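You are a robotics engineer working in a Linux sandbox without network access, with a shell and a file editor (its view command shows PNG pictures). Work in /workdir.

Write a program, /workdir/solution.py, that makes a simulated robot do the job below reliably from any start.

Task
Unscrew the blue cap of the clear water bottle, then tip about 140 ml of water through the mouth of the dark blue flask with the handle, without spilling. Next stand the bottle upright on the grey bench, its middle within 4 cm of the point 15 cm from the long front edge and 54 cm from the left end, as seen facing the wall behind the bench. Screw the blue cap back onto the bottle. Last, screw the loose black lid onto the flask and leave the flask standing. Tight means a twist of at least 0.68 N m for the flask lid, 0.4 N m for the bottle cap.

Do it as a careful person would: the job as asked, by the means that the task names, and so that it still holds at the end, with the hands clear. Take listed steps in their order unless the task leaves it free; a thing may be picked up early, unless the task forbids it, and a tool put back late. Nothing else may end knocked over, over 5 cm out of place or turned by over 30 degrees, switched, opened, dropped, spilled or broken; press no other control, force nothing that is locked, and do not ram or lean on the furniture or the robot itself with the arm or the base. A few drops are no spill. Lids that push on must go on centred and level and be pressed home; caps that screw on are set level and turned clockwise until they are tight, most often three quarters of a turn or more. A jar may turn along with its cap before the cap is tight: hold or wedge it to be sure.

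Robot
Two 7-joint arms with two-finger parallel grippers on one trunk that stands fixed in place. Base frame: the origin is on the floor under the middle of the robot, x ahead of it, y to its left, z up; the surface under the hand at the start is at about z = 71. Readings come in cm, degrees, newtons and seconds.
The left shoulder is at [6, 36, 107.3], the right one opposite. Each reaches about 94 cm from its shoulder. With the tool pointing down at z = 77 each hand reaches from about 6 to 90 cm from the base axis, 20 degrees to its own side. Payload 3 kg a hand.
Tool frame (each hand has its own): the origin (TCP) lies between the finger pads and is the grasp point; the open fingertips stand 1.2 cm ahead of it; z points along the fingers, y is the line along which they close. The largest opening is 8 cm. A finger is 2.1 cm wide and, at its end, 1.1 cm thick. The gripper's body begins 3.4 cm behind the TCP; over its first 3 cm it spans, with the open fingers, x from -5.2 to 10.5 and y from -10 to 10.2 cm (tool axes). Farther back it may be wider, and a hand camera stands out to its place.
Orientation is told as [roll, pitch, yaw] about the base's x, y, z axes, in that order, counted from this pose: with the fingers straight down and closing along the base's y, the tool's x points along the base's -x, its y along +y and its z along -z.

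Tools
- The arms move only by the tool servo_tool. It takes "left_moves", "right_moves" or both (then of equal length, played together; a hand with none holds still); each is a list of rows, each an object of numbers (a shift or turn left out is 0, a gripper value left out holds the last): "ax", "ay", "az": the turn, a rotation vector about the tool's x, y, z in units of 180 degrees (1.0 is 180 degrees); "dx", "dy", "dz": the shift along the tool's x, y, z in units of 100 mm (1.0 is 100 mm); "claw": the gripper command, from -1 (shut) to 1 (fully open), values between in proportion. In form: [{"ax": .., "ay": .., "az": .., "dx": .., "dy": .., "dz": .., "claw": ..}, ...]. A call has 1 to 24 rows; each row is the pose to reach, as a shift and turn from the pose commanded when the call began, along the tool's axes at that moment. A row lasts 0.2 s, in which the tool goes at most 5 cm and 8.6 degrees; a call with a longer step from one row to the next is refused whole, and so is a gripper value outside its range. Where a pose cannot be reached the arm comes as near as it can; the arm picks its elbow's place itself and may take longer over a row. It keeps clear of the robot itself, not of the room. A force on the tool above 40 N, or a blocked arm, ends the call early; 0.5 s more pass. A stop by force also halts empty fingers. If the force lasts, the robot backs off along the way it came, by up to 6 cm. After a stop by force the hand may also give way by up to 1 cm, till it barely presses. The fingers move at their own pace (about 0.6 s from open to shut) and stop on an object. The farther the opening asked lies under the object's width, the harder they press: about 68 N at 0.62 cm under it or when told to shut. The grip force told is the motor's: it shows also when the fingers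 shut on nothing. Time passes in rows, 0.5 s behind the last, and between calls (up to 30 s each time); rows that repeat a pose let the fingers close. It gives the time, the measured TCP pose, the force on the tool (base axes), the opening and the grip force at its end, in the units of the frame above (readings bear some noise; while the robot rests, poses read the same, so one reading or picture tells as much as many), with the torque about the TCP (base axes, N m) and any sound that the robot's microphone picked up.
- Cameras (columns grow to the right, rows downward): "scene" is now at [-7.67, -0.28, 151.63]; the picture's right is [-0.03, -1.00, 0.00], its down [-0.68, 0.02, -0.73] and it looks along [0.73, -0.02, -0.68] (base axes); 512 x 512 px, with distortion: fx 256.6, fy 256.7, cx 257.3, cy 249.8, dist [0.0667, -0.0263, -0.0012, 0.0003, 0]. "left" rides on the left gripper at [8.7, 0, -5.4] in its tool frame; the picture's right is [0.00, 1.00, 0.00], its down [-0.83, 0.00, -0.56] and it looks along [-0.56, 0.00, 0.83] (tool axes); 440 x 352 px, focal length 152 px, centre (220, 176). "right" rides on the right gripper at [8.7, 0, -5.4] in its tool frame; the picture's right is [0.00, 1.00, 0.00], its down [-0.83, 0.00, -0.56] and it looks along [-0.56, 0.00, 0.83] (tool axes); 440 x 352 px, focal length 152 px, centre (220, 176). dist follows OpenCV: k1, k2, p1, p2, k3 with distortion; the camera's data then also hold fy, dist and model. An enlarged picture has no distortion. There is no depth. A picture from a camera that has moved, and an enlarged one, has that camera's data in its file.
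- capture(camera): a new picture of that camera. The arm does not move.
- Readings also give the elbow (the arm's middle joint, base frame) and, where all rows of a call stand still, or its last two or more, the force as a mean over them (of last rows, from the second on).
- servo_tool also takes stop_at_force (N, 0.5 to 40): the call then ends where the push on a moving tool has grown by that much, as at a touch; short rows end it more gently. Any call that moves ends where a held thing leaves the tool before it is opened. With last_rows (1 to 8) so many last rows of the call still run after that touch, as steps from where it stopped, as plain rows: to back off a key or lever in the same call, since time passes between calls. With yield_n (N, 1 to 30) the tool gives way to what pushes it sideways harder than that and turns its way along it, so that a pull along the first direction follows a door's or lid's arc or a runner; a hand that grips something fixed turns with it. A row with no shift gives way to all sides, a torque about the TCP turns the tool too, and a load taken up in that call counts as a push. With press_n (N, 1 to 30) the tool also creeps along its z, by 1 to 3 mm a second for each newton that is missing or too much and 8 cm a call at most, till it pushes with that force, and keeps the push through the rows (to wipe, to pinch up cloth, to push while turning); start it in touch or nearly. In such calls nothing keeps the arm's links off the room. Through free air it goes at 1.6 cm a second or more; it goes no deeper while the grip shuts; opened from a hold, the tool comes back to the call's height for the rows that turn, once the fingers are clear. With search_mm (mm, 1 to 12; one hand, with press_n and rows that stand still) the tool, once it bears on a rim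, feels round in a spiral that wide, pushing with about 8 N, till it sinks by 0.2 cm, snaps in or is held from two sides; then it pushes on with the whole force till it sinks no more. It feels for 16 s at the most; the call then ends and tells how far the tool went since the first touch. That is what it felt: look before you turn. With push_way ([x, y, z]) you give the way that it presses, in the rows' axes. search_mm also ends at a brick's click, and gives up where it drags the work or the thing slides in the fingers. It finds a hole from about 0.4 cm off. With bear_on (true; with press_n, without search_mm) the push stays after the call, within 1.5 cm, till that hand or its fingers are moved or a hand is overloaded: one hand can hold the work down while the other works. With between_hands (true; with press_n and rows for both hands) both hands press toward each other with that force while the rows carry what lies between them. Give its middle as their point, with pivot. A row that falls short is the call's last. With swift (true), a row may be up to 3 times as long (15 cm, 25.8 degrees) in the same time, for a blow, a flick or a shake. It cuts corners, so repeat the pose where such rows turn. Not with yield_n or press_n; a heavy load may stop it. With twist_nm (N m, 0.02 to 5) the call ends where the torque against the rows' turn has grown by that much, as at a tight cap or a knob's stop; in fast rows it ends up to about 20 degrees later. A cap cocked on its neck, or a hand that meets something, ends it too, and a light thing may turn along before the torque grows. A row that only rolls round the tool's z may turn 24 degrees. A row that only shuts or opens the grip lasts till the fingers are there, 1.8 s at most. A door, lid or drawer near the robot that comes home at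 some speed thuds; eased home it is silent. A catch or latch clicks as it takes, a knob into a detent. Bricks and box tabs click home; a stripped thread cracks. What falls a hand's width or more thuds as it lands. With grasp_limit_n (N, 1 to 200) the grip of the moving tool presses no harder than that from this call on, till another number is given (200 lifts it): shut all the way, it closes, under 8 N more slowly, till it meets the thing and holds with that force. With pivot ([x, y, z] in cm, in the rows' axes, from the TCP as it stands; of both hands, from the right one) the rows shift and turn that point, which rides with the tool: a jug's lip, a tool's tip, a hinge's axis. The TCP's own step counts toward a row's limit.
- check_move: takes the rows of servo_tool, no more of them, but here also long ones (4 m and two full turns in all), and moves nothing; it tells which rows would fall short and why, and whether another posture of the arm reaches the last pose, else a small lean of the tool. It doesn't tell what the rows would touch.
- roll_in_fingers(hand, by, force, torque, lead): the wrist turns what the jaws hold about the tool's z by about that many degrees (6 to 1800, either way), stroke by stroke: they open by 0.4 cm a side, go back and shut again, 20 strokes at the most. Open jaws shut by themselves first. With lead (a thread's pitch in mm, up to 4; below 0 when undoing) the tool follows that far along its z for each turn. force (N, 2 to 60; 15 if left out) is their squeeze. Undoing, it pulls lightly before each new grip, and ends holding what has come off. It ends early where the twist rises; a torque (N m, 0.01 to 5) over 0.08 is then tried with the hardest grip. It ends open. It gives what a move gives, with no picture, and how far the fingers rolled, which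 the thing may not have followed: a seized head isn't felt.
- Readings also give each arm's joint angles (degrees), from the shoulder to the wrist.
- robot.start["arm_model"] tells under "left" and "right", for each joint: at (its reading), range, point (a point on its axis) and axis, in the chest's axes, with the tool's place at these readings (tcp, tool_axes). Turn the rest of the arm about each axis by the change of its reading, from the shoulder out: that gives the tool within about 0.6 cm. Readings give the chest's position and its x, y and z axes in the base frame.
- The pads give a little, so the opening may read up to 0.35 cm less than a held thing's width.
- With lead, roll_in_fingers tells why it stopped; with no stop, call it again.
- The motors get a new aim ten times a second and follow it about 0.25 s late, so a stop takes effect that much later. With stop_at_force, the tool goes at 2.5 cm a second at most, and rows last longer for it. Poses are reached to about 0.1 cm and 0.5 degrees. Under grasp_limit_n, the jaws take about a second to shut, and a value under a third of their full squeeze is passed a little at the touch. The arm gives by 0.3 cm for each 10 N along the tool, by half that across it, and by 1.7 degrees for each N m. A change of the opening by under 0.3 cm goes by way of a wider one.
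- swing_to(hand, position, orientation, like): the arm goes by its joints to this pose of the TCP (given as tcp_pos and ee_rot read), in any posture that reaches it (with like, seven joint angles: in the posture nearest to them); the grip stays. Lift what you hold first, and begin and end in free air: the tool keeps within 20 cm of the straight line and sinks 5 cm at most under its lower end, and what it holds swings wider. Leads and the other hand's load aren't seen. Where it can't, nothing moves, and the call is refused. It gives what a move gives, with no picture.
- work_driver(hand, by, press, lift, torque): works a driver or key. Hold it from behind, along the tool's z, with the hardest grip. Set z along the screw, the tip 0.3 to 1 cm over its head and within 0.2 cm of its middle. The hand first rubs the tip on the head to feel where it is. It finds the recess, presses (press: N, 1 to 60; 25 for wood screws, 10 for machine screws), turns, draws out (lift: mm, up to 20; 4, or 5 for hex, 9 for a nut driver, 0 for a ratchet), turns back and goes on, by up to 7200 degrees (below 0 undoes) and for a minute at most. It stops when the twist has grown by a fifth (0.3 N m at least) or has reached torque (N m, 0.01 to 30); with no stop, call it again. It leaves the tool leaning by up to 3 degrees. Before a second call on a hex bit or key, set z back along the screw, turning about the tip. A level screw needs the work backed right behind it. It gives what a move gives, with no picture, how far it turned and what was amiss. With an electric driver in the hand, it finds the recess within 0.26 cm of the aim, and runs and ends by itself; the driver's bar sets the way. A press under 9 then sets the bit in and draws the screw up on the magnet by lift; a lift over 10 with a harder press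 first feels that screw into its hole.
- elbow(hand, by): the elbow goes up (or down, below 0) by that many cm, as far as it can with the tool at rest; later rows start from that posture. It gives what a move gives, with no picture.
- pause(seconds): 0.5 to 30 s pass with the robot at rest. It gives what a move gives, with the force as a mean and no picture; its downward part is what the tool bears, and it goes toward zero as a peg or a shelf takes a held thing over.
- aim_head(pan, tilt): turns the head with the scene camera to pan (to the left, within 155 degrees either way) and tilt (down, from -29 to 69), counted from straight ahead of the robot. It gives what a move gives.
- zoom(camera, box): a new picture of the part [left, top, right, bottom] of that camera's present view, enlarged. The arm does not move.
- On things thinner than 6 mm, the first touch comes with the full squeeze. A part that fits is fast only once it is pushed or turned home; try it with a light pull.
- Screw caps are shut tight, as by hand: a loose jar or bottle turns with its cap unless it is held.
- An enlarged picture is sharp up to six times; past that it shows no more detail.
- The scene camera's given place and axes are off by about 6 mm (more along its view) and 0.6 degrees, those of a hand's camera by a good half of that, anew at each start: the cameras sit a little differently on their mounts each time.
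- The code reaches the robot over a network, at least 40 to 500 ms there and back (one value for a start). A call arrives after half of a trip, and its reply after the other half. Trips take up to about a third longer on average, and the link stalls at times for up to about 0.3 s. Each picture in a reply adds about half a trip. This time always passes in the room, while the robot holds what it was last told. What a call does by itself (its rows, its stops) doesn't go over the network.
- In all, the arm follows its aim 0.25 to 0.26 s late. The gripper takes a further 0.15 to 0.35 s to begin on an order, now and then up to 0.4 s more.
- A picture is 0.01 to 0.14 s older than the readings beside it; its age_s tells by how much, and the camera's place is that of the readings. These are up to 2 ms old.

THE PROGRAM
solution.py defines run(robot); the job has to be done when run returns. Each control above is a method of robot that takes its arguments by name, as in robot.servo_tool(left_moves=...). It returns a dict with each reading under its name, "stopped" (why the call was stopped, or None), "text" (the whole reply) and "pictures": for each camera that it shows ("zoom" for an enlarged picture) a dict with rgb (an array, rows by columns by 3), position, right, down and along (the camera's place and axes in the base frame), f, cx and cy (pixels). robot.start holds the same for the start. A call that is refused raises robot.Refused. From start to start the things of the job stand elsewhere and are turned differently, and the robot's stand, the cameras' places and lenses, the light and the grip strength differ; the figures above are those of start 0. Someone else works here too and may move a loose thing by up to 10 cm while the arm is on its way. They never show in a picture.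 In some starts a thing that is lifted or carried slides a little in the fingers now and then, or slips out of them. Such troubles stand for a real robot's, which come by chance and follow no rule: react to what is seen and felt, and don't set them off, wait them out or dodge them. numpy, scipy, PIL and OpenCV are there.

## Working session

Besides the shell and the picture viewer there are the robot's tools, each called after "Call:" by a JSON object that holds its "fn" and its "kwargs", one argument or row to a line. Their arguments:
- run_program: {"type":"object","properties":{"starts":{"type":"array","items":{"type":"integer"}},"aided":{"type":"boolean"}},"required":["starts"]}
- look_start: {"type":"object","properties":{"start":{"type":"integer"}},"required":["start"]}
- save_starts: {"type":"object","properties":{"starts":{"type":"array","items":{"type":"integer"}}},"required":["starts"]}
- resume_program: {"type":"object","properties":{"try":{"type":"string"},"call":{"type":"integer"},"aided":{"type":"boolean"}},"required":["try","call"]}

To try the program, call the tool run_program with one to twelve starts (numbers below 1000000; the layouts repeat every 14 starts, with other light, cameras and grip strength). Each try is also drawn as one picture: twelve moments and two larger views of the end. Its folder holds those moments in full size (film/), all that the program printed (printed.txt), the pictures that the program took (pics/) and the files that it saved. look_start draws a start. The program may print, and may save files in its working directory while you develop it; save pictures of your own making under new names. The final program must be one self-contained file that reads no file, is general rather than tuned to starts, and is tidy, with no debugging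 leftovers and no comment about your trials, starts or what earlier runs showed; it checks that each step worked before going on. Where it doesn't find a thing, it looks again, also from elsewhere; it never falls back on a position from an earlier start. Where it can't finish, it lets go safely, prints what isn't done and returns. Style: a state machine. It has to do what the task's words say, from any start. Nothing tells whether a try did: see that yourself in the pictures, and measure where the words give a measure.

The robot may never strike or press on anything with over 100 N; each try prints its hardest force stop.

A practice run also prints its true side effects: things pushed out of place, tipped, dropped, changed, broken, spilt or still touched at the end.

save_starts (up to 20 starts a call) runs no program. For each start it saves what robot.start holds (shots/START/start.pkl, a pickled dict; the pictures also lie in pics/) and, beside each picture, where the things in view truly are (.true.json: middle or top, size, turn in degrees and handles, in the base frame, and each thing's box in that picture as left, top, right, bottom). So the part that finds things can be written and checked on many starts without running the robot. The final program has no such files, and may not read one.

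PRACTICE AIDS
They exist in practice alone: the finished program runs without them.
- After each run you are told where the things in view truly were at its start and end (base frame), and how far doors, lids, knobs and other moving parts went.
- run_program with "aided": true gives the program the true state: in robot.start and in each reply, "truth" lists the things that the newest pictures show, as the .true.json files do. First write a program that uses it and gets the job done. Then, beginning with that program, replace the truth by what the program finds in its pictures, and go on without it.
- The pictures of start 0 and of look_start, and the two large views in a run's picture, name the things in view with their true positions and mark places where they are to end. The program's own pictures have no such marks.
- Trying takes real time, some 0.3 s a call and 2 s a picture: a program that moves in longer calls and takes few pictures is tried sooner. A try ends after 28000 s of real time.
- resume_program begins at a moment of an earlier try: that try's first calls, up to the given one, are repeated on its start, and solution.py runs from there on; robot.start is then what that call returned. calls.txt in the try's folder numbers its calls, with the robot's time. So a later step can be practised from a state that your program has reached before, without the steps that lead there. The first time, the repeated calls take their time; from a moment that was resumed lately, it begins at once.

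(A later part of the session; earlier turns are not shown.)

```bash
cd /workdir; cat dev/p1_vision.py
```

```text
# ---------------------------------------------------------------- seeing

# A round thing: its outline is that of these circles (radius, height over its reference point), and
# it shows its feature at one of these insets from the outline. It counts as seen when the given
# share of the outline lies on edges of the feature.
Shape = namedtuple('Shape', 'circles feature insets share')
RIM = Shape(((3.27, 0.0),), 'dark', (0.12, 0.6), 0.8)                           # from the flask's mouth
LID = Shape(((3.48, 0.0), (3.48, 1.8), (3.07, 2.62)), 'dark', (0.6,), 0.6)      # from the lid's foot
CAP = Shape(((1.63, -1.33), (1.63, -0.1), (1.54, 0.0)), 'blue', (0.6,), 0.7)    # from the cap's top
CAPPED = Shape(((1.62, -1.85),) + CAP.circles, 'blue', (0.6,), 0.75)            # the cap and the ring
RING = Shape(((1.63, -0.06), (1.63, 0.06)), 'blue', (0.12,), 0.7)               # the ring on the open neck

Fit = namedtuple('Fit', 'place axis share')


def camera_of(picture):
    return np.array(picture['position']), np.column_stack([picture['right'], picture['down'], picture['along']])


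class View:
    """An enlarged picture with its camera, corrected by the known error of the camera's mount."""

    def __init__(self, picture, mount):
        self.given = camera_of(picture)
        self.position, self.axes = self.mounted(mount)
        self.f, self.centre = picture['f'], np.array([picture['cx'], picture['cy']]) - 0.5
        r, g, b = np.moveaxis(cv2.GaussianBlur(picture['rgb'].astype(np.float32), (0, 0), 0.8), 2, 0)
        self.size = np.array(r.shape[::-1])
        self.features = {'dark': -np.log((r + g + b) / 3 + 25) / 0.45,
                         'blue': (b - np.maximum(r, g) - 0.5 * np.abs(g - r)) / (b + 25) / 0.22}

    def mounted(self, mount):
        position, axes = self.given
        return position + axes @ mount[:3], axes @ Rotation.from_rotvec(mount[3:]).as_matrix()

    def project(self, points):
        d = (points - self.position) @ self.axes
        return self.centre + self.f * d[..., :2] / np.maximum(d[..., 2:], 1e-3)

    def shows(self, pixels):
        return ((pixels >= 1) & (pixels <= self.size - 2)).all(axis=-1)

    def sample(self, feature, pixels):
        """The feature at these pixels; a step of 1 is a plain edge."""
        flat = np.clip(pixels, -9, 9999).reshape(-1, pixels.shape[-2], 2).astype(np.float32)
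        parts = [cv2.remap(self.features[feature], flat[i:i + 30000], None, cv2.INTER_LINEAR,
                           borderMode=cv2.BORDER_REPLICATE) for i in range(0, len(flat), 30000)]
        return np.concatenate(parts).reshape(pixels.shape[:-1])

    def contrast(self, feature, inside, outside):
        """How much more of the feature the inside points show than their partners: -1 to 1."""
        a, b = self.project(inside), self.project(outside)
        step = np.clip(self.sample(feature, a) - self.sample(feature, b), -1.0, 1.0)
        return np.where(self.shows(a) & self.shows(b), step, 0.0)


def search(view, shape, middle, reach, plane=np.eye(3)[:2], axis=UP):
    """The best few matches of a shape on a grid round middle, in the plane of two given ways."""
    step = 0.1 if reach < 6 else 0.2 if reach < 15 else 0.5
    line = np.arange(-reach, reach + step / 2, step)
    places = middle + np.stack(np.meshgrid(line, line), axis=-1).reshape(-1, 2) @ plane
    places = places[view.shows(view.project(places))]
    if not len(places):
        return []
    away = unit(np.cross(axis, np.cross(places - view.position, axis)) + 1e-9)[:, None]
    angles = np.radians(np.arange(7.5, 360, 15))[:, None]
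    outward = np.cos(angles) * away + np.sin(angles) * np.cross(axis, away)
    radii, heights = np.array(shape.circles).T
    edge = places[:, None] + np.where(np.cos(angles) > 0, heights.max(), heights.min()) * axis + radii.max() * outward
    doubt = np.zeros(len(places))
    if shape is RIM and reach > 15:     # from afar, the dark wall under it tells the rim from the lid
        wall = view.project(places[:, None] - 2.0 * away - np.array([[5.0], [8.0], [11.0], [14.0]]) * UP)
        light = np.percentile(view.sample('dark', view.project(edge + 1.7 * outward)), 25, axis=1)[:, None]
        doubt = 0.15 * ((view.sample('dark', wall) - light < 1.0) & view.shows(wall)).sum(axis=1)
    matches = []
    for inset in shape.insets:
        if inset < 0.3:                 # a thin band stands out on both sides
            bands = [edge - (inset + off) * outward for off in ((0.0,) if step < 0.15 else (-0.1, 0.0, 0.1))]
            score = np.max([sum(view.contrast(shape.feature, band, band + side * outward) for side in (-0.2, 0.2)) / 2
                            for band in bands], axis=0)
        else:
            score = view.contrast(shape.feature, edge - inset * outward, edge + 0.45 * outward)
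        score = score.mean(axis=1) - doubt
        for _ in range(3):
            if score.max() > 0.25:
                matches.append((score.max(), places[np.argmax(score)]))
                score[np.linalg.norm(places - matches[-1][1], axis=1) < radii.max()] = 0.0
    return [place for _, place in sorted(matches, key=lambda match: -match[0])]


def outline(pixels, count=120):
    """Evenly spread points on the convex outline of these pixels, and their outward normals."""
    hull = cv2.convexHull(pixels.astype(np.float32))[:, 0].astype(float)
    edges = np.roll(hull, -1, axis=0) - hull
    lengths = np.linalg.norm(edges, axis=1)
    ends = np.cumsum(lengths)
    marks = (np.arange(count) + 0.5) * ends[-1] / count
    k = np.searchsorted(ends, marks)
    points = hull[k] + edges[k] * (1 - (ends[k] - marks) / lengths[k])[:, None]
    normals = unit(edges[k][:, ::-1] * [1, -1])
    return points, normals * np.sign(((points - hull.mean(axis=0)) * normals).sum())


def fit(view, shape, place, axis=UP, hinge=None, pinch=None, slack=0.5, depth_slack=0.5):
    """Fits the shape's outline to the picture's edges, within about slack of the given place.

    The shape may also turn about the line hinge, and be pressed oval along the line pinch.
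    """
    ray = unit(place - view.position)
    scale = view.f / max((place - view.position) @ view.axes[:, 2], 1.0)
    side = unit(np.cross(axis, [0.6, 0.8, 0.01]))
    circle = heading(np.arange(0.0, 360.0, 4.0)) @ np.array([side, np.cross(axis, side), axis])
    model = np.concatenate([r * circle + h * axis for r, h in shape.circles])

    def turn(x):
        return np.eye(3) if hinge is None else rot(hinge, 20 * x[3])

    def drawn(x):
        pressed = model if pinch is None else model - 0.2 * x[4] * np.outer(model @ pinch, pinch)
        return view.project(place + x[:3] + pressed @ turn(x).T)

    def misses(x, normals, reached):
        return (normals @ drawn(x).T).max(axis=1) - reached

    def cost(x, normals, reached, give):
        miss = misses(x, normals, reached) / give
        return np.r_[miss / np.sqrt(1 + miss ** 2), x[:3] @ ray / depth_slack, x[:3] / 2, x[3:]]

    x = np.zeros(5)
    for width in (slack, 0.6 * slack, 0.15, 0.08):
        points, normals = outline(drawn(x))
        points, normals = points[view.shows(points)], normals[view.shows(points)]
        if len(points) < 30:
            return Fit(place, axis, 0.0)
        span = max(width * scale, 2.5)
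        offsets = np.arange(-span - 1.5, span + 1.6, 0.25)
        profile = view.sample(shape.feature, points[:, None] + offsets[:, None] * normals[:, None])
        drop = profile[:, :-12] - profile[:, 12:]
        if shape is RIM and scale > 12:     # a bright line shows inside the rim: take the outer plain edge
            peaks = drop >= cv2.dilate(drop, np.ones((1, 9)))
            best = np.argmax(peaks * (np.minimum(drop, 0.6) + 0.1 * offsets[6:-6] / span), axis=1)
        else:
            best = np.argmax(drop * (1 - 0.4 * (offsets[6:-6] / span) ** 2), axis=1)
        strong = drop[np.arange(len(best)), best] > 0.3
        if strong.sum() < 20:
            return Fit(place, axis, 0.0)
        normals = normals[strong]
        reached = (points[strong] * normals).sum(axis=1) + offsets[6:-6][best[strong]]
        x = least_squares(cost, x, args=(normals, reached, max(span / 4, 0.8)), x_scale=0.1, max_nfev=12).x
    on_edge = np.abs(misses(x, normals, reached)) < max(0.06 * scale, 1.0)
    return Fit(place + x[:3], turn(x) @ axis, on_edge.sum() / 120)


def best_fit(view, shape, guesses, share=None, **options):
    """The fit with the most outline on edges, or None if none has enough."""
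    best = None
    for guess in guesses:
        for slack in (0.5, 0.2):
            found = fit(view, shape, guess, slack=slack, **options)
            if found.share >= (best.share if best else share or shape.share):
                best = found
            if found.share > 0.95:
                return found
    return best


def mount_error(views, places):
    """From sightings of one still thing: the camera's error on its mount, the thing's place, the worst misfit."""
    seen = [(p - v.position) @ v.axes for v, p in zip(views, places)]

    def misses(x):
        out = []
        for view, s in zip(views, seen):
            position, axes = view.mounted(x[:6])
            miss, ray = (x[6:9] - position) @ axes - s * (1 + x[9]), unit(s)
            out.append(np.r_[(miss - (miss @ ray) * ray) / 0.015, miss @ ray / 0.08])
        return np.concatenate(out)

    spread = np.array([0.3, 0.3, 0.3, 0.006, 0.006, 0.006])
    x = least_squares(lambda x: np.r_[misses(x), x[:6] / spread, x[9] / 0.005],
                      np.r_[np.zeros(6), np.mean(places, axis=0), 0.0], x_scale='jac').x
    return x[:6], x[6:9], float(np.abs(misses(x)).max())


def handle_bearing(views, mouth):
    """The way that the flask's handle points, or None if it doesn't stand out."""
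    bearings = np.arange(-180.0, 180.0, 3.0)
    out, across = heading(bearings)[:, None], heading(bearings + 90)[:, None]
    radii, depths = np.array([[4.4, 2.0], [5.2, 2.0], [6.0, 2.2], [6.8, 3.2], [6.8, 4.5], [6.8, 6.0]]).T[..., None]
    tube = mouth + radii * out - depths * UP
    score = np.zeros(len(bearings))
    for view in views:
        for aside in (across, UP, unit(out + UP)):
            both = [view.contrast('dark', tube, tube + s * 1.4 * aside) for s in (-1, 1)]
            score += np.maximum(np.minimum(*both), 0.0).mean(axis=1)
    score = sum(np.roll(score, k) for k in (-1, 0, 1)) / 3 / len(views)
    best = int(np.argmax(score))
    rival = score[np.abs(wrap(bearings - bearings[best])) > 30].max()
    return float(bearings[best]) if score[best] > max(0.2, 1.5 * rival) else None


def first_edge(view, start, way, offsets):
    """Going from start along way on the bench: (how far, how plain) the first straight edge across it is."""
    steps = np.arange(0.0, 80.0, 0.2)
    pixels = view.project(start + steps[:, None] * heading(way) + offsets[:, None, None] * heading(way - 90))
    dark, shown = view.sample('dark', pixels), view.shows(pixels)
    change = np.abs(dark[:, 3:] - dark[:, :-3]) * (shown[:, 3:] & shown[:, :-3])
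    plain = np.percentile(cv2.dilate(change, np.ones((1, 3))), 30, axis=0)
    hits = np.flatnonzero(plain > 0.3)
    if not len(hits):
        return None, 0.0
    return steps[hits[0]] + 1.2, np.percentile(change[:, hits[0]:hits[0] + 10], 30, axis=0).max()


def bench_corner(view, inside):
    """From a point on the bench: its front left corner and the bearing of its depth, or None."""
    tries = [(first_edge(view, inside, yaw + 180, np.arange(8.0, 34.0)), yaw) for yaw in np.arange(-10.0, 10.1, 1.0)]
    (front, plain), yaw = max(tries, key=lambda t: t[0][1])
    if front is None:
        return None
    on_edge = inside - front * heading(yaw) + 10.0 * heading(yaw + 90)
    left, _ = first_edge(view, on_edge, yaw + 90, np.arange(2.0, 20.0))
    return None if left is None else (on_edge + left * heading(yaw + 90), yaw)
```

```bash
cd /workdir; cat dev/p2_hand.py
```

```text
# ---------------------------------------------------------------- moving

class Setback(Exception):
    """A step did not work out, and is to be tried anew."""


class Stuck(Exception):
    """The job can't go on."""


class Rig:
    """The robot, with its latest readings and its cameras."""

    def __init__(self, robot):
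        self.robot, self.now = robot, robot.start
        self.lenses = dict(robot.start['pictures'])
        self.mounts = {camera: np.zeros(6) for camera in self.lenses}
        self.hands = {side: Hand(self, side) for side in ('left', 'right')}

    def call(self, control, **arguments):
        reply = getattr(self.robot, control)(**arguments)
        if 'left_tcp_pos' in reply:
            self.now = reply
        return reply

    def aim_head(self, pan, tilt):
        self.call('aim_head', pan=pan, tilt=tilt)
        self.lenses['scene'] = self.call('capture', camera='scene')['pictures']['scene']

    def look(self, camera, point, radius):
        """An enlarged view of a ball of this radius round the point."""
        lens = self.lenses[camera]
        position, axes = camera_of(lens) if camera == 'scene' else self.hands[camera].camera()
        d = (point - position) @ axes
        depth = max(d[2], 1.0)
        size = np.array(lens['rgb'].shape[1::-1], float)
        half = size * np.clip(lens['f'] * radius * np.linalg.norm(d) / depth ** 2 / size[1], 1 / 12, 1 / 2)
        middle = np.clip(np.array([lens['cx'], lens['cy']]) + lens['f'] * d[:2] / depth, half, size - half)
        reply = self.call('zoom', camera=camera, box=[int(v) for v in np.r_[middle - half, middle + half]])
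        return View(reply['pictures']['zoom'], self.mounts[camera])


class Hand:
    """One arm, moved to poses (TCP, tool axes) in the base frame."""

    def __init__(self, rig, side):
        self.rig, self.side = rig, side
        (p, R), (position, axes) = self.pose(), camera_of(rig.lenses[side])
        self.camera_in_tool = R.T @ (position - p), R.T @ axes
        self.aimed = None       # where the latest rows ended, if nothing cut them short

    def read(self, name):
        return self.rig.now[f'{self.side}_{name}']

    def pose(self):
        turn = Rotation.from_euler('xyz', self.read('ee_rot'), degrees=True).as_matrix()
        return np.array(self.read('tcp_pos')), turn @ DOWN

    def commanded(self):
        """The pose that the rows count from; the arm misses it a little at each move."""
        p, R = self.pose()
        if self.aimed is not None and np.linalg.norm(self.aimed - p) < 0.3:
            p = p + 0.7 * (self.aimed - p)
        return p, R

    def camera(self):
        p, R = self.pose()
        return p + R @ self.camera_in_tool[0], R @ self.camera_in_tool[1]

    def holds(self, least, most):
        return least < self.read('finger_gap') < most and self.read('grip_force') > 5

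    def weight(self):
        """What the hand bore, in N, over the standing rows of the latest call."""
        return -self.read('mean force')[2]

    def play(self, poses, gap=None, **options):
        """Goes through the poses; tells whether the stop that the options ask for came first."""
        p0, R0 = self.commanded()
        self.aimed = None
        for part in np.array_split(np.arange(len(poses)), -(-len(poses) // 24)):
            rows = []
            for p, R in (poses[i] for i in part):
                values = np.r_[R0.T @ (p - p0) / 10, Rotation.from_matrix(R0.T @ R).as_rotvec() / np.pi]
                rows.append(dict(zip(('dx', 'dy', 'dz', 'ax', 'ay', 'az'), map(float, values))))
                if gap is not None:
                    rows[-1]['claw'] = gap / 4 - 1
            stopped = self.rig.call('servo_tool', **{f'{self.side}_moves': rows}, **options)['stopped']
            if stopped and not {'stop_at_force', 'twist_nm', 'search_mm'} & set(options):
                raise Setback(stopped)
            if stopped:
                return True
            p0, R0 = poses[part[-1]]
        if 'press_n' not in options:
            self.aimed = p0
        return False

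    def move(self, p=None, R=None, step=4.5, **options):
        """Goes straight to a pose; the right hand turns the way that its wrist allows."""
        p0, R0 = self.commanded()
        p, R = p0 if p is None else p, R0 if R is None else R
        spin = 0.0
        if self.side == 'right':
            spin = swivel(p, R) - swivel(p0, R0) + wrap(bearing(p - SHOULDER) - bearing(p0 - SHOULDER))
        rest = Rotation.from_matrix(rot(UP, -spin) @ R @ R0.T).as_rotvec()
        steps = max(np.linalg.norm(p - p0) / step, (abs(spin) + np.degrees(np.linalg.norm(rest))) / 8)
        stopped = self.play([(p0 + (p - p0) * s, rot(UP, spin * s) @ Rotation.from_rotvec(rest * s).as_matrix() @ R0)
                             for s in eased(steps)], **options)
        if not stopped and np.linalg.norm(self.pose()[0] - p) > max(0.8, step / 2):
            raise Setback(f'the {self.side} hand fell short of its aim')
        return stopped

    def shift(self, by, **options):
        return self.move(self.commanded()[0] + by, **options)

    def rise(self, height):
        p, R = self.pose()
        if p[2] < height - 0.5:
            self.move(drawn_in(at_height(p, height), R) if self.side == 'right' else at_height(p, height))

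    def travel(self, p, R, height):
        """Goes to a pose over the things on the bench, at this height or more."""
        self.rise(height)
        if p[2] < height - 0.5:
            above = at_height(p, height)
            self.move(drawn_in(above, R) if self.side == 'right' else above, R)
        self.move(p, R)

    def turn(self, centre, degrees, rise=0.0, pace=8.0, **options):
        """Turns about the upright line through centre, counter-clockwise as seen from above."""
        p0, R0 = self.commanded()
        only_rolls = R0[2, 2] < -np.cos(np.radians(1.3)) and apart(p0, centre) < 0.3
        count = int(abs(degrees) / (pace if only_rolls else 8.0)) + 1
        turns = [(rot(UP, degrees * s), rise * s) for s in np.arange(1, count + 1) / count]
        return self.play([(centre + T @ (p0 - centre) + h * UP, T @ R0) for T, h in turns], **options)

    def open(self, gap=8.0):
        self.play([self.commanded()], gap=gap)

    def shut(self, force):
        """Shuts the fingers; whether they hold anything is for holds() to tell."""
        with suppress(Setback):
            self.play([self.commanded()], gap=0.0, grasp_limit_n=force)
```

```bash
cd /workdir; sed -n 1,430p dev/p3_job.py
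```

```text
# ---------------------------------------------------------------- the job

STANDING = {RIM: BENCH + 17.0, LID: BENCH, CAPPED: BENCH + 23.35, RING: BENCH + 21.5, CAP: BENCH + 1.35}
NAMES = {RIM: 'flask', LID: 'lid', CAPPED: 'bottle', RING: 'open bottle', CAP: 'cap'}
RIGHT_OVERHEAD, LEFT_OVERHEAD = BENCH + 28.5, BENCH + 37.0      # the hands pass over everything here
LOOKOUTS = [{'left': (52, 54, 116), 'right': (48, -32, 114)},
            {'left': (42, 36, 120), 'right': (58, -14, 118)},
            {'left': (60, 68, 112), 'right': (38, -42, 112)}]
LEFT_ASIDE = np.array([54.0, 46.0, LEFT_OVERHEAD])

BOTTLE_YAW, POUR_YAW, FLASK_YAW = -70.0, -55.0, -65.0           # the ways that the left fingers point
BOTTLE_GRIP_HEIGHT, FLASK_GRIP_HEIGHT, BOTTLE_LIFT = 10.0, 12.5, 3.0
BODY_WIDTH = (5.3, 7.0)                                         # the fingers' gap on the bottle or the flask
GENTLE_GRIP, FULL_GRIP = 12.0, 200.0
RING_TO_MOUTH, NECK_RADIUS, PITCH, HOVER = 1.5, 1.3, 0.3, 2.4
NEWTONS_PER_ML, ML_PER_DEGREE = 0.00981, 22.0
# At each tilt of the bottle, how far its lip stays before and above the middle of the flask's mouth.
LIP_TILT = (0.0, 30.0, 55.0, 70.0, 80.0, 87.0, 95.0, 110.0)
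LIP_BACK = (15.0, 10.0, 4.5, 0.8, 0.4, 0.3, 0.3, 0.3)
LIP_HEIGHT = (9.0, 8.5, 6.5, 4.2, 2.8, 1.9, 1.6, 1.6)

# A thing that screws on: its shape alone and in place, and the shape of its seat; its height over the
# seat when set on and when tight; the TCP's height over it; the fingers' gap when they hold it, when
# they hold it by its round wall alone, and when they are clear of it; the twist to be reached.
Closure = namedtuple('Closure', 'alone placed seat set_on tight grip width wall opening twist')
BOTTLE_CAP = Closure(CAP, CAPPED, RING, 2.15, 1.85, -0.15, (2.7, 3.6), (2.7, 3.6), 4.6, 0.58)
FLASK_LID = Closure(LID, LID, RIM, 0.45, 0.1, 1.9, (6.4, 7.4), (6.4, 6.88), 8.0, 0.95)

OPEN, POUR, STAND, RECAP, CLOSE = STEPS = (
    'unscrew the cap', 'pour the water', 'stand the bottle at its place', 'screw the cap back on',
    'screw the lid onto the flask')


class Job:
    """The state machine: each state is a method that returns the next state, or None at the end."""

    def __init__(self, robot):
        self.rig = Rig(robot)
        self.left, self.right = self.rig.hands['left'], self.rig.hands['right']
        self.places = {}            # where each shape was last seen
        self.top = CAPPED           # the shape that the top of the bottle shows
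        self.handle = None          # the bearing of the flask's handle
        self.bar = np.nan           # the yaw at which the fingers met the bar of the lid
        self.corner = None          # the bench's front left corner and the bearing of its depth
        self.goal = None            # where the bottle is to stand
        self.lean = 0               # of the right hand against what it holds
        self.carried = None         # the cap or lid, while the right hand carries it
        self.in_right = None        # the held thing in the right tool frame: (place, axis)
        self.ring_in_left = None    # the ring of the held bottle in the left tool frame
        self.squeeze = 30.0         # on the soft bottle
        self.full_weight = None     # of the bottle before the pour
        self.last_tilt = None       # the farthest that the bottle has been tipped
        self.poured = None          # in ml, once the pour is over
        self.done = set()

    # ------------------------------------------------------------ finding things

    def see(self, shape, reach, camera='right', near=None, share=None):
        """Looks for a shape near where it was, and notes its place. Returns the view, or None."""
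        near = self.places[shape] if near is None else near
        view = self.rig.look(camera, near, shape.circles[0][0] + reach)
        rough = camera != 'right' or reach > 5
        found = best_fit(view, shape, ([] if rough else [near]) + search(view, shape, near, reach),
                         share=share or (min(shape.share, 0.63) if rough else shape.share),
                         pinch=self.left.pose()[1][:, 1] if shape is RING else None)
        if found is None or abs(found.place[2] - near[2]) > (3.0 if rough else 1.5):
            return None
        ray = found.place - view.position
        self.places[shape] = view.position + ray * (near[2] - view.position[2]) / ray[2] if rough else found.place
        return view

    def measure(self, shape):
        """A close look with the right camera, and a wider one if the thing isn't there: its place."""
        if not (self.see(shape, 2.5) or (self.see(shape, 13) and self.see(shape, 2.5))):
            self.locate(shape)
            raise Setback(f'the {NAMES[shape]} was not where it had been')
        return self.places[shape]

    def locate(self, shape):
        """Searches the bench for a standing shape, with each camera and from several places."""
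        middle = np.array([62.0, 2.0, STANDING[shape]])
        if self.see(shape, 40, 'scene', middle):
            return
        for lookout in LOOKOUTS:
            self.go_to_lookout(lookout)
            if any(self.see(shape, 40, camera, middle) for camera in ('scene', 'right', 'left')):
                return
        raise Stuck(f'the {NAMES[shape]} is nowhere to be seen')

    def go_to_lookout(self, lookout):
        """Takes the right hand up and aside, and the left one too if it isn't at work."""
        self.right.travel(np.array(lookout['right'], float), DOWN, RIGHT_OVERHEAD)
        if self.left.pose()[1][2, 2] < -0.9:
            self.left.travel(np.array(lookout['left'], float), DOWN, LEFT_OVERHEAD)

    def hover(self, p, R):
        """Takes the right hand over the things to p, or as near as it reaches."""
        self.right.travel(drawn_in(p, R), R, RIGHT_OVERHEAD)

    def watch(self, shape, yaw, height, short=2.0):
        """Takes the right hand to where its camera, looking toward yaw, sees the shape from above."""
        self.hover(self.places[shape] + height * UP - short * heading(yaw), from_above(yaw))
        return self.measure(shape)

    def find_handle(self, yaw):
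        views = []
        for turn in (0, -70, 60):
            mouth = self.watch(RIM, yaw + turn, 16)
            views.append(self.rig.look('right', mouth - 3 * UP, 10))
            self.handle = handle_bearing(views, mouth)
            if self.handle is not None:
                return
        raise Setback("the flask's handle was not seen")

    def find_fallen(self, closure):
        """Looks from all sides for the cap or lid that has left the hand: the shape's place, or None."""
        fell_at, seat = self.right.pose()[0], self.places[closure.seat]
        print(f'The {NAMES[closure.alone]} has left the hand.')
        self.free_right()
        self.places[closure.alone] = at_height(fell_at, STANDING[closure.alone])
        for turn in (90, 180, 0, -90):
            self.hover(at_height(fell_at, RIGHT_OVERHEAD + 3), from_above(bearing(fell_at - SHOULDER) + turn))
            if self.see(closure.alone, 14):
                return self.places[closure.alone]
            if apart(fell_at, seat) < 6 and self.see(closure.placed, 3, near=seat + closure.set_on * UP):
                return self.places[closure.placed]
        return None

    def on_bench(self, from_front, from_left):
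        corner, yaw = self.corner
        return corner + from_front * heading(yaw) - from_left * heading(yaw + 90)

    def bottle(self):
        """The top of the bottle, as it stands or would stand if it were set down."""
        return self.places[self.top] if self.ring_in_left is None else at_height(self.ring(), STANDING[self.top])

    def bottle_post(self):
        return at_height(self.bottle(), STANDING[CAPPED] + 0.5), 3.3

    def posts(self):
        """All that is in the right hand's way at the bench: the bottle, the flask and the left hand."""
        mouth = self.places[RIM]
        return [self.bottle_post(), (mouth, 3.3), (mouth + 5.6 * heading(self.handle) - 1.3 * UP, 1.8),
                *((middle + radius * UP, radius) for middle, radius in zip(*hand_balls(*self.left.pose())))]

    # ------------------------------------------------------------ taking things and letting them go

    def reach_down(self, shape, R, grip, heights, force):
        """Takes a standing thing from above, with a look from each height on the way down."""
        place = self.places[shape]
        self.hover(place + (grip + heights[0]) * UP, R)
        for height in heights[1:] + (0.0,):
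            if apart(self.measure(shape), place) > 2.5:
                raise Setback(f'the {NAMES[shape]} has been moved')
            place = self.places[shape]
            aim = at_height(place, max(place[2] + grip + height, lowest(R)))
            if self.right.move(drawn_in(aim, R) if height else aim, R, step=2.0, stop_at_force=8):
                raise Setback(f'the fingers met something beside the {NAMES[shape]}')
        self.right.shut(force)

    def reach_in(self, shape, R, height, force):
        """Takes a standing thing from the side with the left hand, while the right camera watches."""
        place, way = self.places[shape], R[:, 2]
        self.left.travel(at_height(place - 6 * way, LEFT_OVERHEAD), R, LEFT_OVERHEAD)
        for back in (11.0, 5.5, 0.3):
            if apart(self.measure(shape), place) > (2.0 if back > 10 else 1.0):
                raise Setback(f'the {NAMES[shape]} has been moved')
            place = self.places[shape]
            aim = at_height(place - back * way, BENCH + height)
            if back > 10:
                self.left.move(aim, R)
            elif self.left.move(aim, R, step=2.0, stop_at_force=8):
                raise Setback(f'the fingers met something beside the {NAMES[shape]}')
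        if apart(self.measure(shape), place) > 0.6:
            raise Setback(f'the {NAMES[shape]} has been moved')
        self.left.shut(force)
        if not self.left.holds(*BODY_WIDTH):
            raise Setback(f'the left hand missed the {NAMES[shape]}')

    def free_right(self):
        """Opens the right hand and lifts it clear."""
        self.carried = None
        if self.right.read('finger_gap') < 7.7:
            self.right.open()
        self.right.rise(RIGHT_OVERHEAD)

    def open_left(self):
        self.places[self.top], self.ring_in_left = self.bottle(), None
        if self.left.read('finger_gap') < 7.7:
            self.left.open()

    def free_left(self):
        """Opens the left hand, draws it back and takes it aside, once the right one is out of its way."""
        self.open_left()
        p, R = self.left.pose()
        if R[2, 2] < -0.9 or np.linalg.norm(p - LEFT_ASIDE) < 2:
            return
        nearest = min(apart(q, p) for q in (self.bottle(), self.places[RIM]))
        if p[2] < BENCH + 20 and nearest < 9:
            self.left.shift((nearest - 10.5) * R[:, 2], step=2.5)
        if apart(self.right.pose()[0], self.left.pose()[0]) < 25:
            self.go_to_lookout(LOOKOUTS[0])
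        self.left.travel(LEFT_ASIDE, R, LEFT_OVERHEAD)

    def note_held(self, place, axis=UP):
        p, R = self.right.pose()
        self.in_right = R.T @ (place - p) * [1, 0, 1], R.T @ axis

    def held(self):
        """The place and the axis of the thing in the right hand."""
        p, R = self.right.pose()
        return p + R @ self.in_right[0], R @ self.in_right[1]

    def carries(self, closure):
        return self.carried is closure and self.right.holds(*closure.width)

    def check_held(self, closure):
        """Looks whether the cap or lid has slid or turned in the fingers, and notes it."""
        (place, axis), R = self.held(), self.right.pose()[1]
        view = self.rig.look('right', place, closure.alone.circles[0][0] + 1.8)
        guesses = [place + R @ slide for slide in ([0, 0, 0], [0, 0, 0.6], [0.6, 0, 0], [-0.6, 0, 0])]
        found = best_fit(view, closure.alone, guesses, share=0.5, axis=axis, hinge=R[:, 1])
        if found:
            turned = found.axis @ axis < np.cos(np.radians(10))
            if turned or np.linalg.norm(found.place - place) > 0.45:
                self.note_held(found.place, found.axis if turned else axis)

    def note_ring(self, ring):
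        p, R = self.left.pose()
        self.ring_in_left = R.T @ (ring - p)

    def ring(self):
        p, R = self.left.pose()
        return p + R @ self.ring_in_left

    def check_ring(self, reach=4.0):
        """Looks whether the open bottle has slid in the fingers; tells whether its ring was seen."""
        ring, R = self.ring(), self.left.pose()[1]
        view = self.rig.look('right', ring, reach + 1.8)
        guesses = [ring] + search(view, RING, ring, reach, R.T[[0, 2]], R[:, 0])
        found = best_fit(view, RING, guesses, axis=R[:, 0], pinch=R[:, 1])
        if found:
            self.note_ring(found.place)
        return found is not None

    def bottle_slid(self):
        """How far the bottle is from where the fingers took it."""
        return np.linalg.norm(self.ring_in_left - [STANDING[RING] - BENCH - BOTTLE_GRIP_HEIGHT, 0.0, 0.3])

    # ------------------------------------------------------------ the cap and the lid on the bench

    def seat_leans(self, closure):
        """The leans at which the right hand can bring the cap or lid from the bench to its seat."""
        seat = at_height(self.bottle_spot(), STANDING[RING]) if closure is BOTTLE_CAP else self.places[RIM]
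        above = seat + (closure.set_on + closure.grip + HOVER) * UP
        return [lean for lean in BENCH_LEANS if in_reach(above, at_ease(above, lean))] or BENCH_LEANS[-1:]

    def bench_grip(self, closure, place, leans):
        """The best way for the right hand to hold the cap or lid there on the bench: (axes, lean), or None."""
        grip, posts, grips = at_height(place, STANDING[closure.alone] + closure.grip), self.posts(), []
        for lean in leans:
            for yaw in np.arange(*stroke(grip, lean), 10.0):
                R = from_above(yaw, lean)
                gap = clearance(grip, R, posts)
                if gap > 0.8 and in_reach(grip, R):
                    effort = 0.1 * lean + 0.02 * abs(wrap(yaw - yaw_of(at_ease(grip, lean))))
                    on_bar = closure is FLASK_LID and abs(wrap(2 * (yaw - self.bar))) < 90
                    grips.append((min(gap, 3.5) - effort - 20 * on_bar, yaw, lean))
        if not grips:
            return None
        _, yaw, lean = max(grips)
        return from_above(yaw, lean), lean

    def pick_up(self, closure):
        """Measures the seat and takes the cap or lid off the bench; tells whether there was room for that."""
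        self.free_right()
        leans = self.seat_leans(closure)
        if STAND in self.done:
            seat = self.places[closure.seat]
            self.hover(seat + 9 * UP, at_ease(seat, leans[0]))
            self.measure(closure.seat)
        place = self.places[closure.alone]
        place = self.watch(closure.alone, yaw_of(at_ease(place)), RIGHT_OVERHEAD - place[2])
        grip = self.bench_grip(closure, place, leans) or self.bench_grip(closure, place, BENCH_LEANS)
        if grip is None:
            return False
        R, self.lean = grip
        self.right.open(min(closure.opening + 1.2, 8.0))
        self.reach_down(closure.alone, R, closure.grip, (12.0, 4.5), 60.0)
        if not self.right.holds(*closure.wall):
            self.bar = yaw_of(R) if closure is FLASK_LID else self.bar
            raise Setback(f'the right hand did not get a good hold of the {NAMES[closure.alone]}')
        self.note_held(self.places[closure.alone])
        self.carried = closure
        return True

    def free_patch(self, closure):
        """The nearest patch of the bench where the cap or lid is in nobody's way: (place, the hand's axes)."""
        mouth, here = self.places[RIM], self.right.pose()[0]
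        shunned = [(p, 13.0) for p in (mouth, mouth + LIP_BACK[0] * heading(POUR_YAW + 90), self.goal, self.bottle())]
        if closure is BOTTLE_CAP:
            shunned.append((self.places[LID], 10.0))

        def cost(patch):
            return 0.05 * apart(patch, here) + sum(max(gap - apart(patch, p), 0.0) for p, gap in shunned)

        for patch in sorted((self.on_bench(*p) for p in product(range(12, 21, 2), range(60, 111, 2))), key=cost):
            grip = self.bench_grip(closure, patch, [min(self.lean, BENCH_LEANS[-1])])
            if grip and self.bench_grip(closure, patch, self.seat_leans(closure)):
                return at_height(patch, STANDING[closure.alone]), grip[0]
        raise Stuck(f'there is no room for the {NAMES[closure.alone]}')

    def put_down(self, closure):
        """Lays the carried cap or lid on a free patch of the bench; tells whether it is then seen there."""
        place, R = self.free_patch(closure)
        p = place - R @ self.in_right[0]
        p[2] = max(p[2] + 0.15, lowest(R))
        self.right.travel(p + 2.5 * UP, R, RIGHT_OVERHEAD)
        self.right.move(p, R, step=0.3, stop_at_force=4)
        self.right.open(closure.opening)
        self.carried, self.places[closure.alone] = None, place
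        self.right.move(drawn_in(p + 10 * UP, R), R)
        return self.see(closure.alone, 2.5) is not None

    # ------------------------------------------------------------ states: getting ready

    def survey(self):
        """Finds the things, and from the bench's corner the bottle's place."""
        self.go_to_lookout(LOOKOUTS[0])
        self.rig.aim_head(2, 45)
        for shape in (CAPPED, RIM, LID):
            self.locate(shape)
        inside = at_height(self.bottle(), BENCH)
        for lookout in LOOKOUTS:
            self.go_to_lookout(lookout)
            self.corner = bench_corner(self.rig.look('left', inside + [0, 36, 0], 30), inside)
            if self.corner:
                self.goal = self.on_bench(GOAL_FROM_FRONT, GOAL_FROM_LEFT)
                self.go_to_lookout(LOOKOUTS[0])
                return self.calibrate
        raise Stuck("the bench's corner is not to be seen")

    def calibrate(self):
        """Learns how the right camera sits on its mount, from four views of the flask's rim."""
        self.rig.mounts['right'] = np.zeros(6)
        away, views, places = bearing(self.places[RIM] - SHOULDER), [], []
        for turn, lean, height, short in ((0, 0, 22, 8), (0, 20, 12, 6), (90, 0, 12, 3), (180, 0, 12, 3)):
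            mouth = at_height(self.places[RIM], STANDING[RIM])
            self.hover(mouth + height * UP - short * heading(away), from_above(away + turn, lean))
            if not views:
                self.measure(RIM)
            views.append(self.see(RIM, 2.5))
            places.append(self.places[RIM])
            if views[-1] is None:
                raise Setback("the flask's rim was not seen well")
        mount, mouth, misfit = mount_error(views, places)
        if misfit > 4:
            raise Setback('the views of the flask disagree')
        self.rig.mounts['right'], self.places[RIM] = mount, mouth
        return self.move_flask

    def flask_grips(self, spot):
        """The ways to bring the flask to a spot, its handle away from the left hand: (merit, axes, turn)."""
        mouth, shares = self.places[RIM], np.linspace(0, 1, 7)
        away = bearing(mouth - SHOULDER)
        for lean, turn, aside in product((0, 15, 25, 35), range(-90, 181, 10), range(-30, 31, 10)):
            R, by = from_above(away + turn, lean), wrap(FLASK_YAW + aside - self.handle)
            off_handle = abs(wrap(2 * (away + turn + 90 - self.handle))) / 2
            end = turn + by + wrap(away - bearing(spot - SHOULDER))
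            low, high = (-80, 80) if lean else (-90, 180)
            if off_handle < 35 or not (low <= turn <= high and low <= end <= high):
                continue
            poses = [(mouth + (spot - mouth) * s - 0.9 * UP, rot(UP, by * s) @ R) for s in shares]
            if all(in_reach(*pose) for pose in poses):
                gap = min(clearance(*pose, [self.bottle_post()]) for pose in poses)
                if gap > 1:
                    effort = 0.5 * lean + 0.05 * abs(by) + 0.01 * abs(turn)
                    yield 10 * min(gap, 3) + 0.1 * min(off_handle, 60) - effort, R, by

    def flask_plan(self):
        """A free spot where both hands can work on the flask, and the best way there: (spot, axes, turn)."""
        mouth = self.places[RIM]
        for deeper, aside in sorted(product((0, 3, 6, 9), (0, -3, 3, 6, 9)), key=np.linalg.norm):
            spot = at_height(self.on_bench(6.5 + deeper, GOAL_FROM_LEFT + 21.0 + aside), mouth[2])
            path = np.linspace(mouth, spot, 7)[1:]
            if (apart(spot, self.places[LID]) > 14 and apart(spot, self.goal) > 19
                    and all(apart(p, self.places[LID]) > 7.5 and apart(p, self.bottle()) > 11.5 for p in path)):
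                best = max(self.flask_grips(spot), key=lambda grip: grip[0], default=None)
                if best:
                    return spot, *best[1:]
        return None

    def move_flask(self):
        """Brings the flask, just clear of the bench, to where both hands can work on it."""
        self.free_right()
        self.free_left()
        self.find_handle(bearing(self.places[RIM] - SHOULDER) + 90)
        self.see(CAPPED, 13, 'scene')
        self.see(LID, 13, 'scene')
        then = self.hold_flask if RECAP in self.done else self.take_bottle
        plan = self.flask_plan()
        if plan is None or (apart(plan[0], self.places[RIM]) < 2 and abs(wrap(self.handle - FLASK_YAW)) < 40):
            return then
        spot, R, by = plan
        self.reach_down(RIM, R, -0.9, (10.0, 3.5), 40.0)
        if not self.right.holds(*BODY_WIDTH):
            raise Setback('the right hand missed the flask')
        self.note_held(self.places[RIM])
        self.right.shift(0.8 * UP, step=1.0)
        R = rot(UP, by) @ R
        try:
            self.right.move(spot - R @ self.in_right[0] + 0.8 * UP, R, step=2.0)
            self.right.shift(-1.5 * UP, step=0.3, stop_at_force=4)
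        finally:
            self.places[RIM] = at_height(self.held()[0], STANDING[RIM])
        self.handle = wrap(self.handle + by)
        self.free_right()
        if apart(self.measure(RIM), spot) > 2:
            raise Setback('the flask did not get to its spot')
        return then

    # ------------------------------------------------------------ states: the bottle

    def bottle_spot(self):
        """The goal, a little nearer to the right arm where that is stretched there."""
        nearer = np.interp(apart(self.goal, SHOULDER), (77.0, 78.5, 89.0, 90.0), (0.0, 1.5, 1.5, 2.3))
        return self.goal - nearer * heading(bearing(self.goal - SHOULDER))
```

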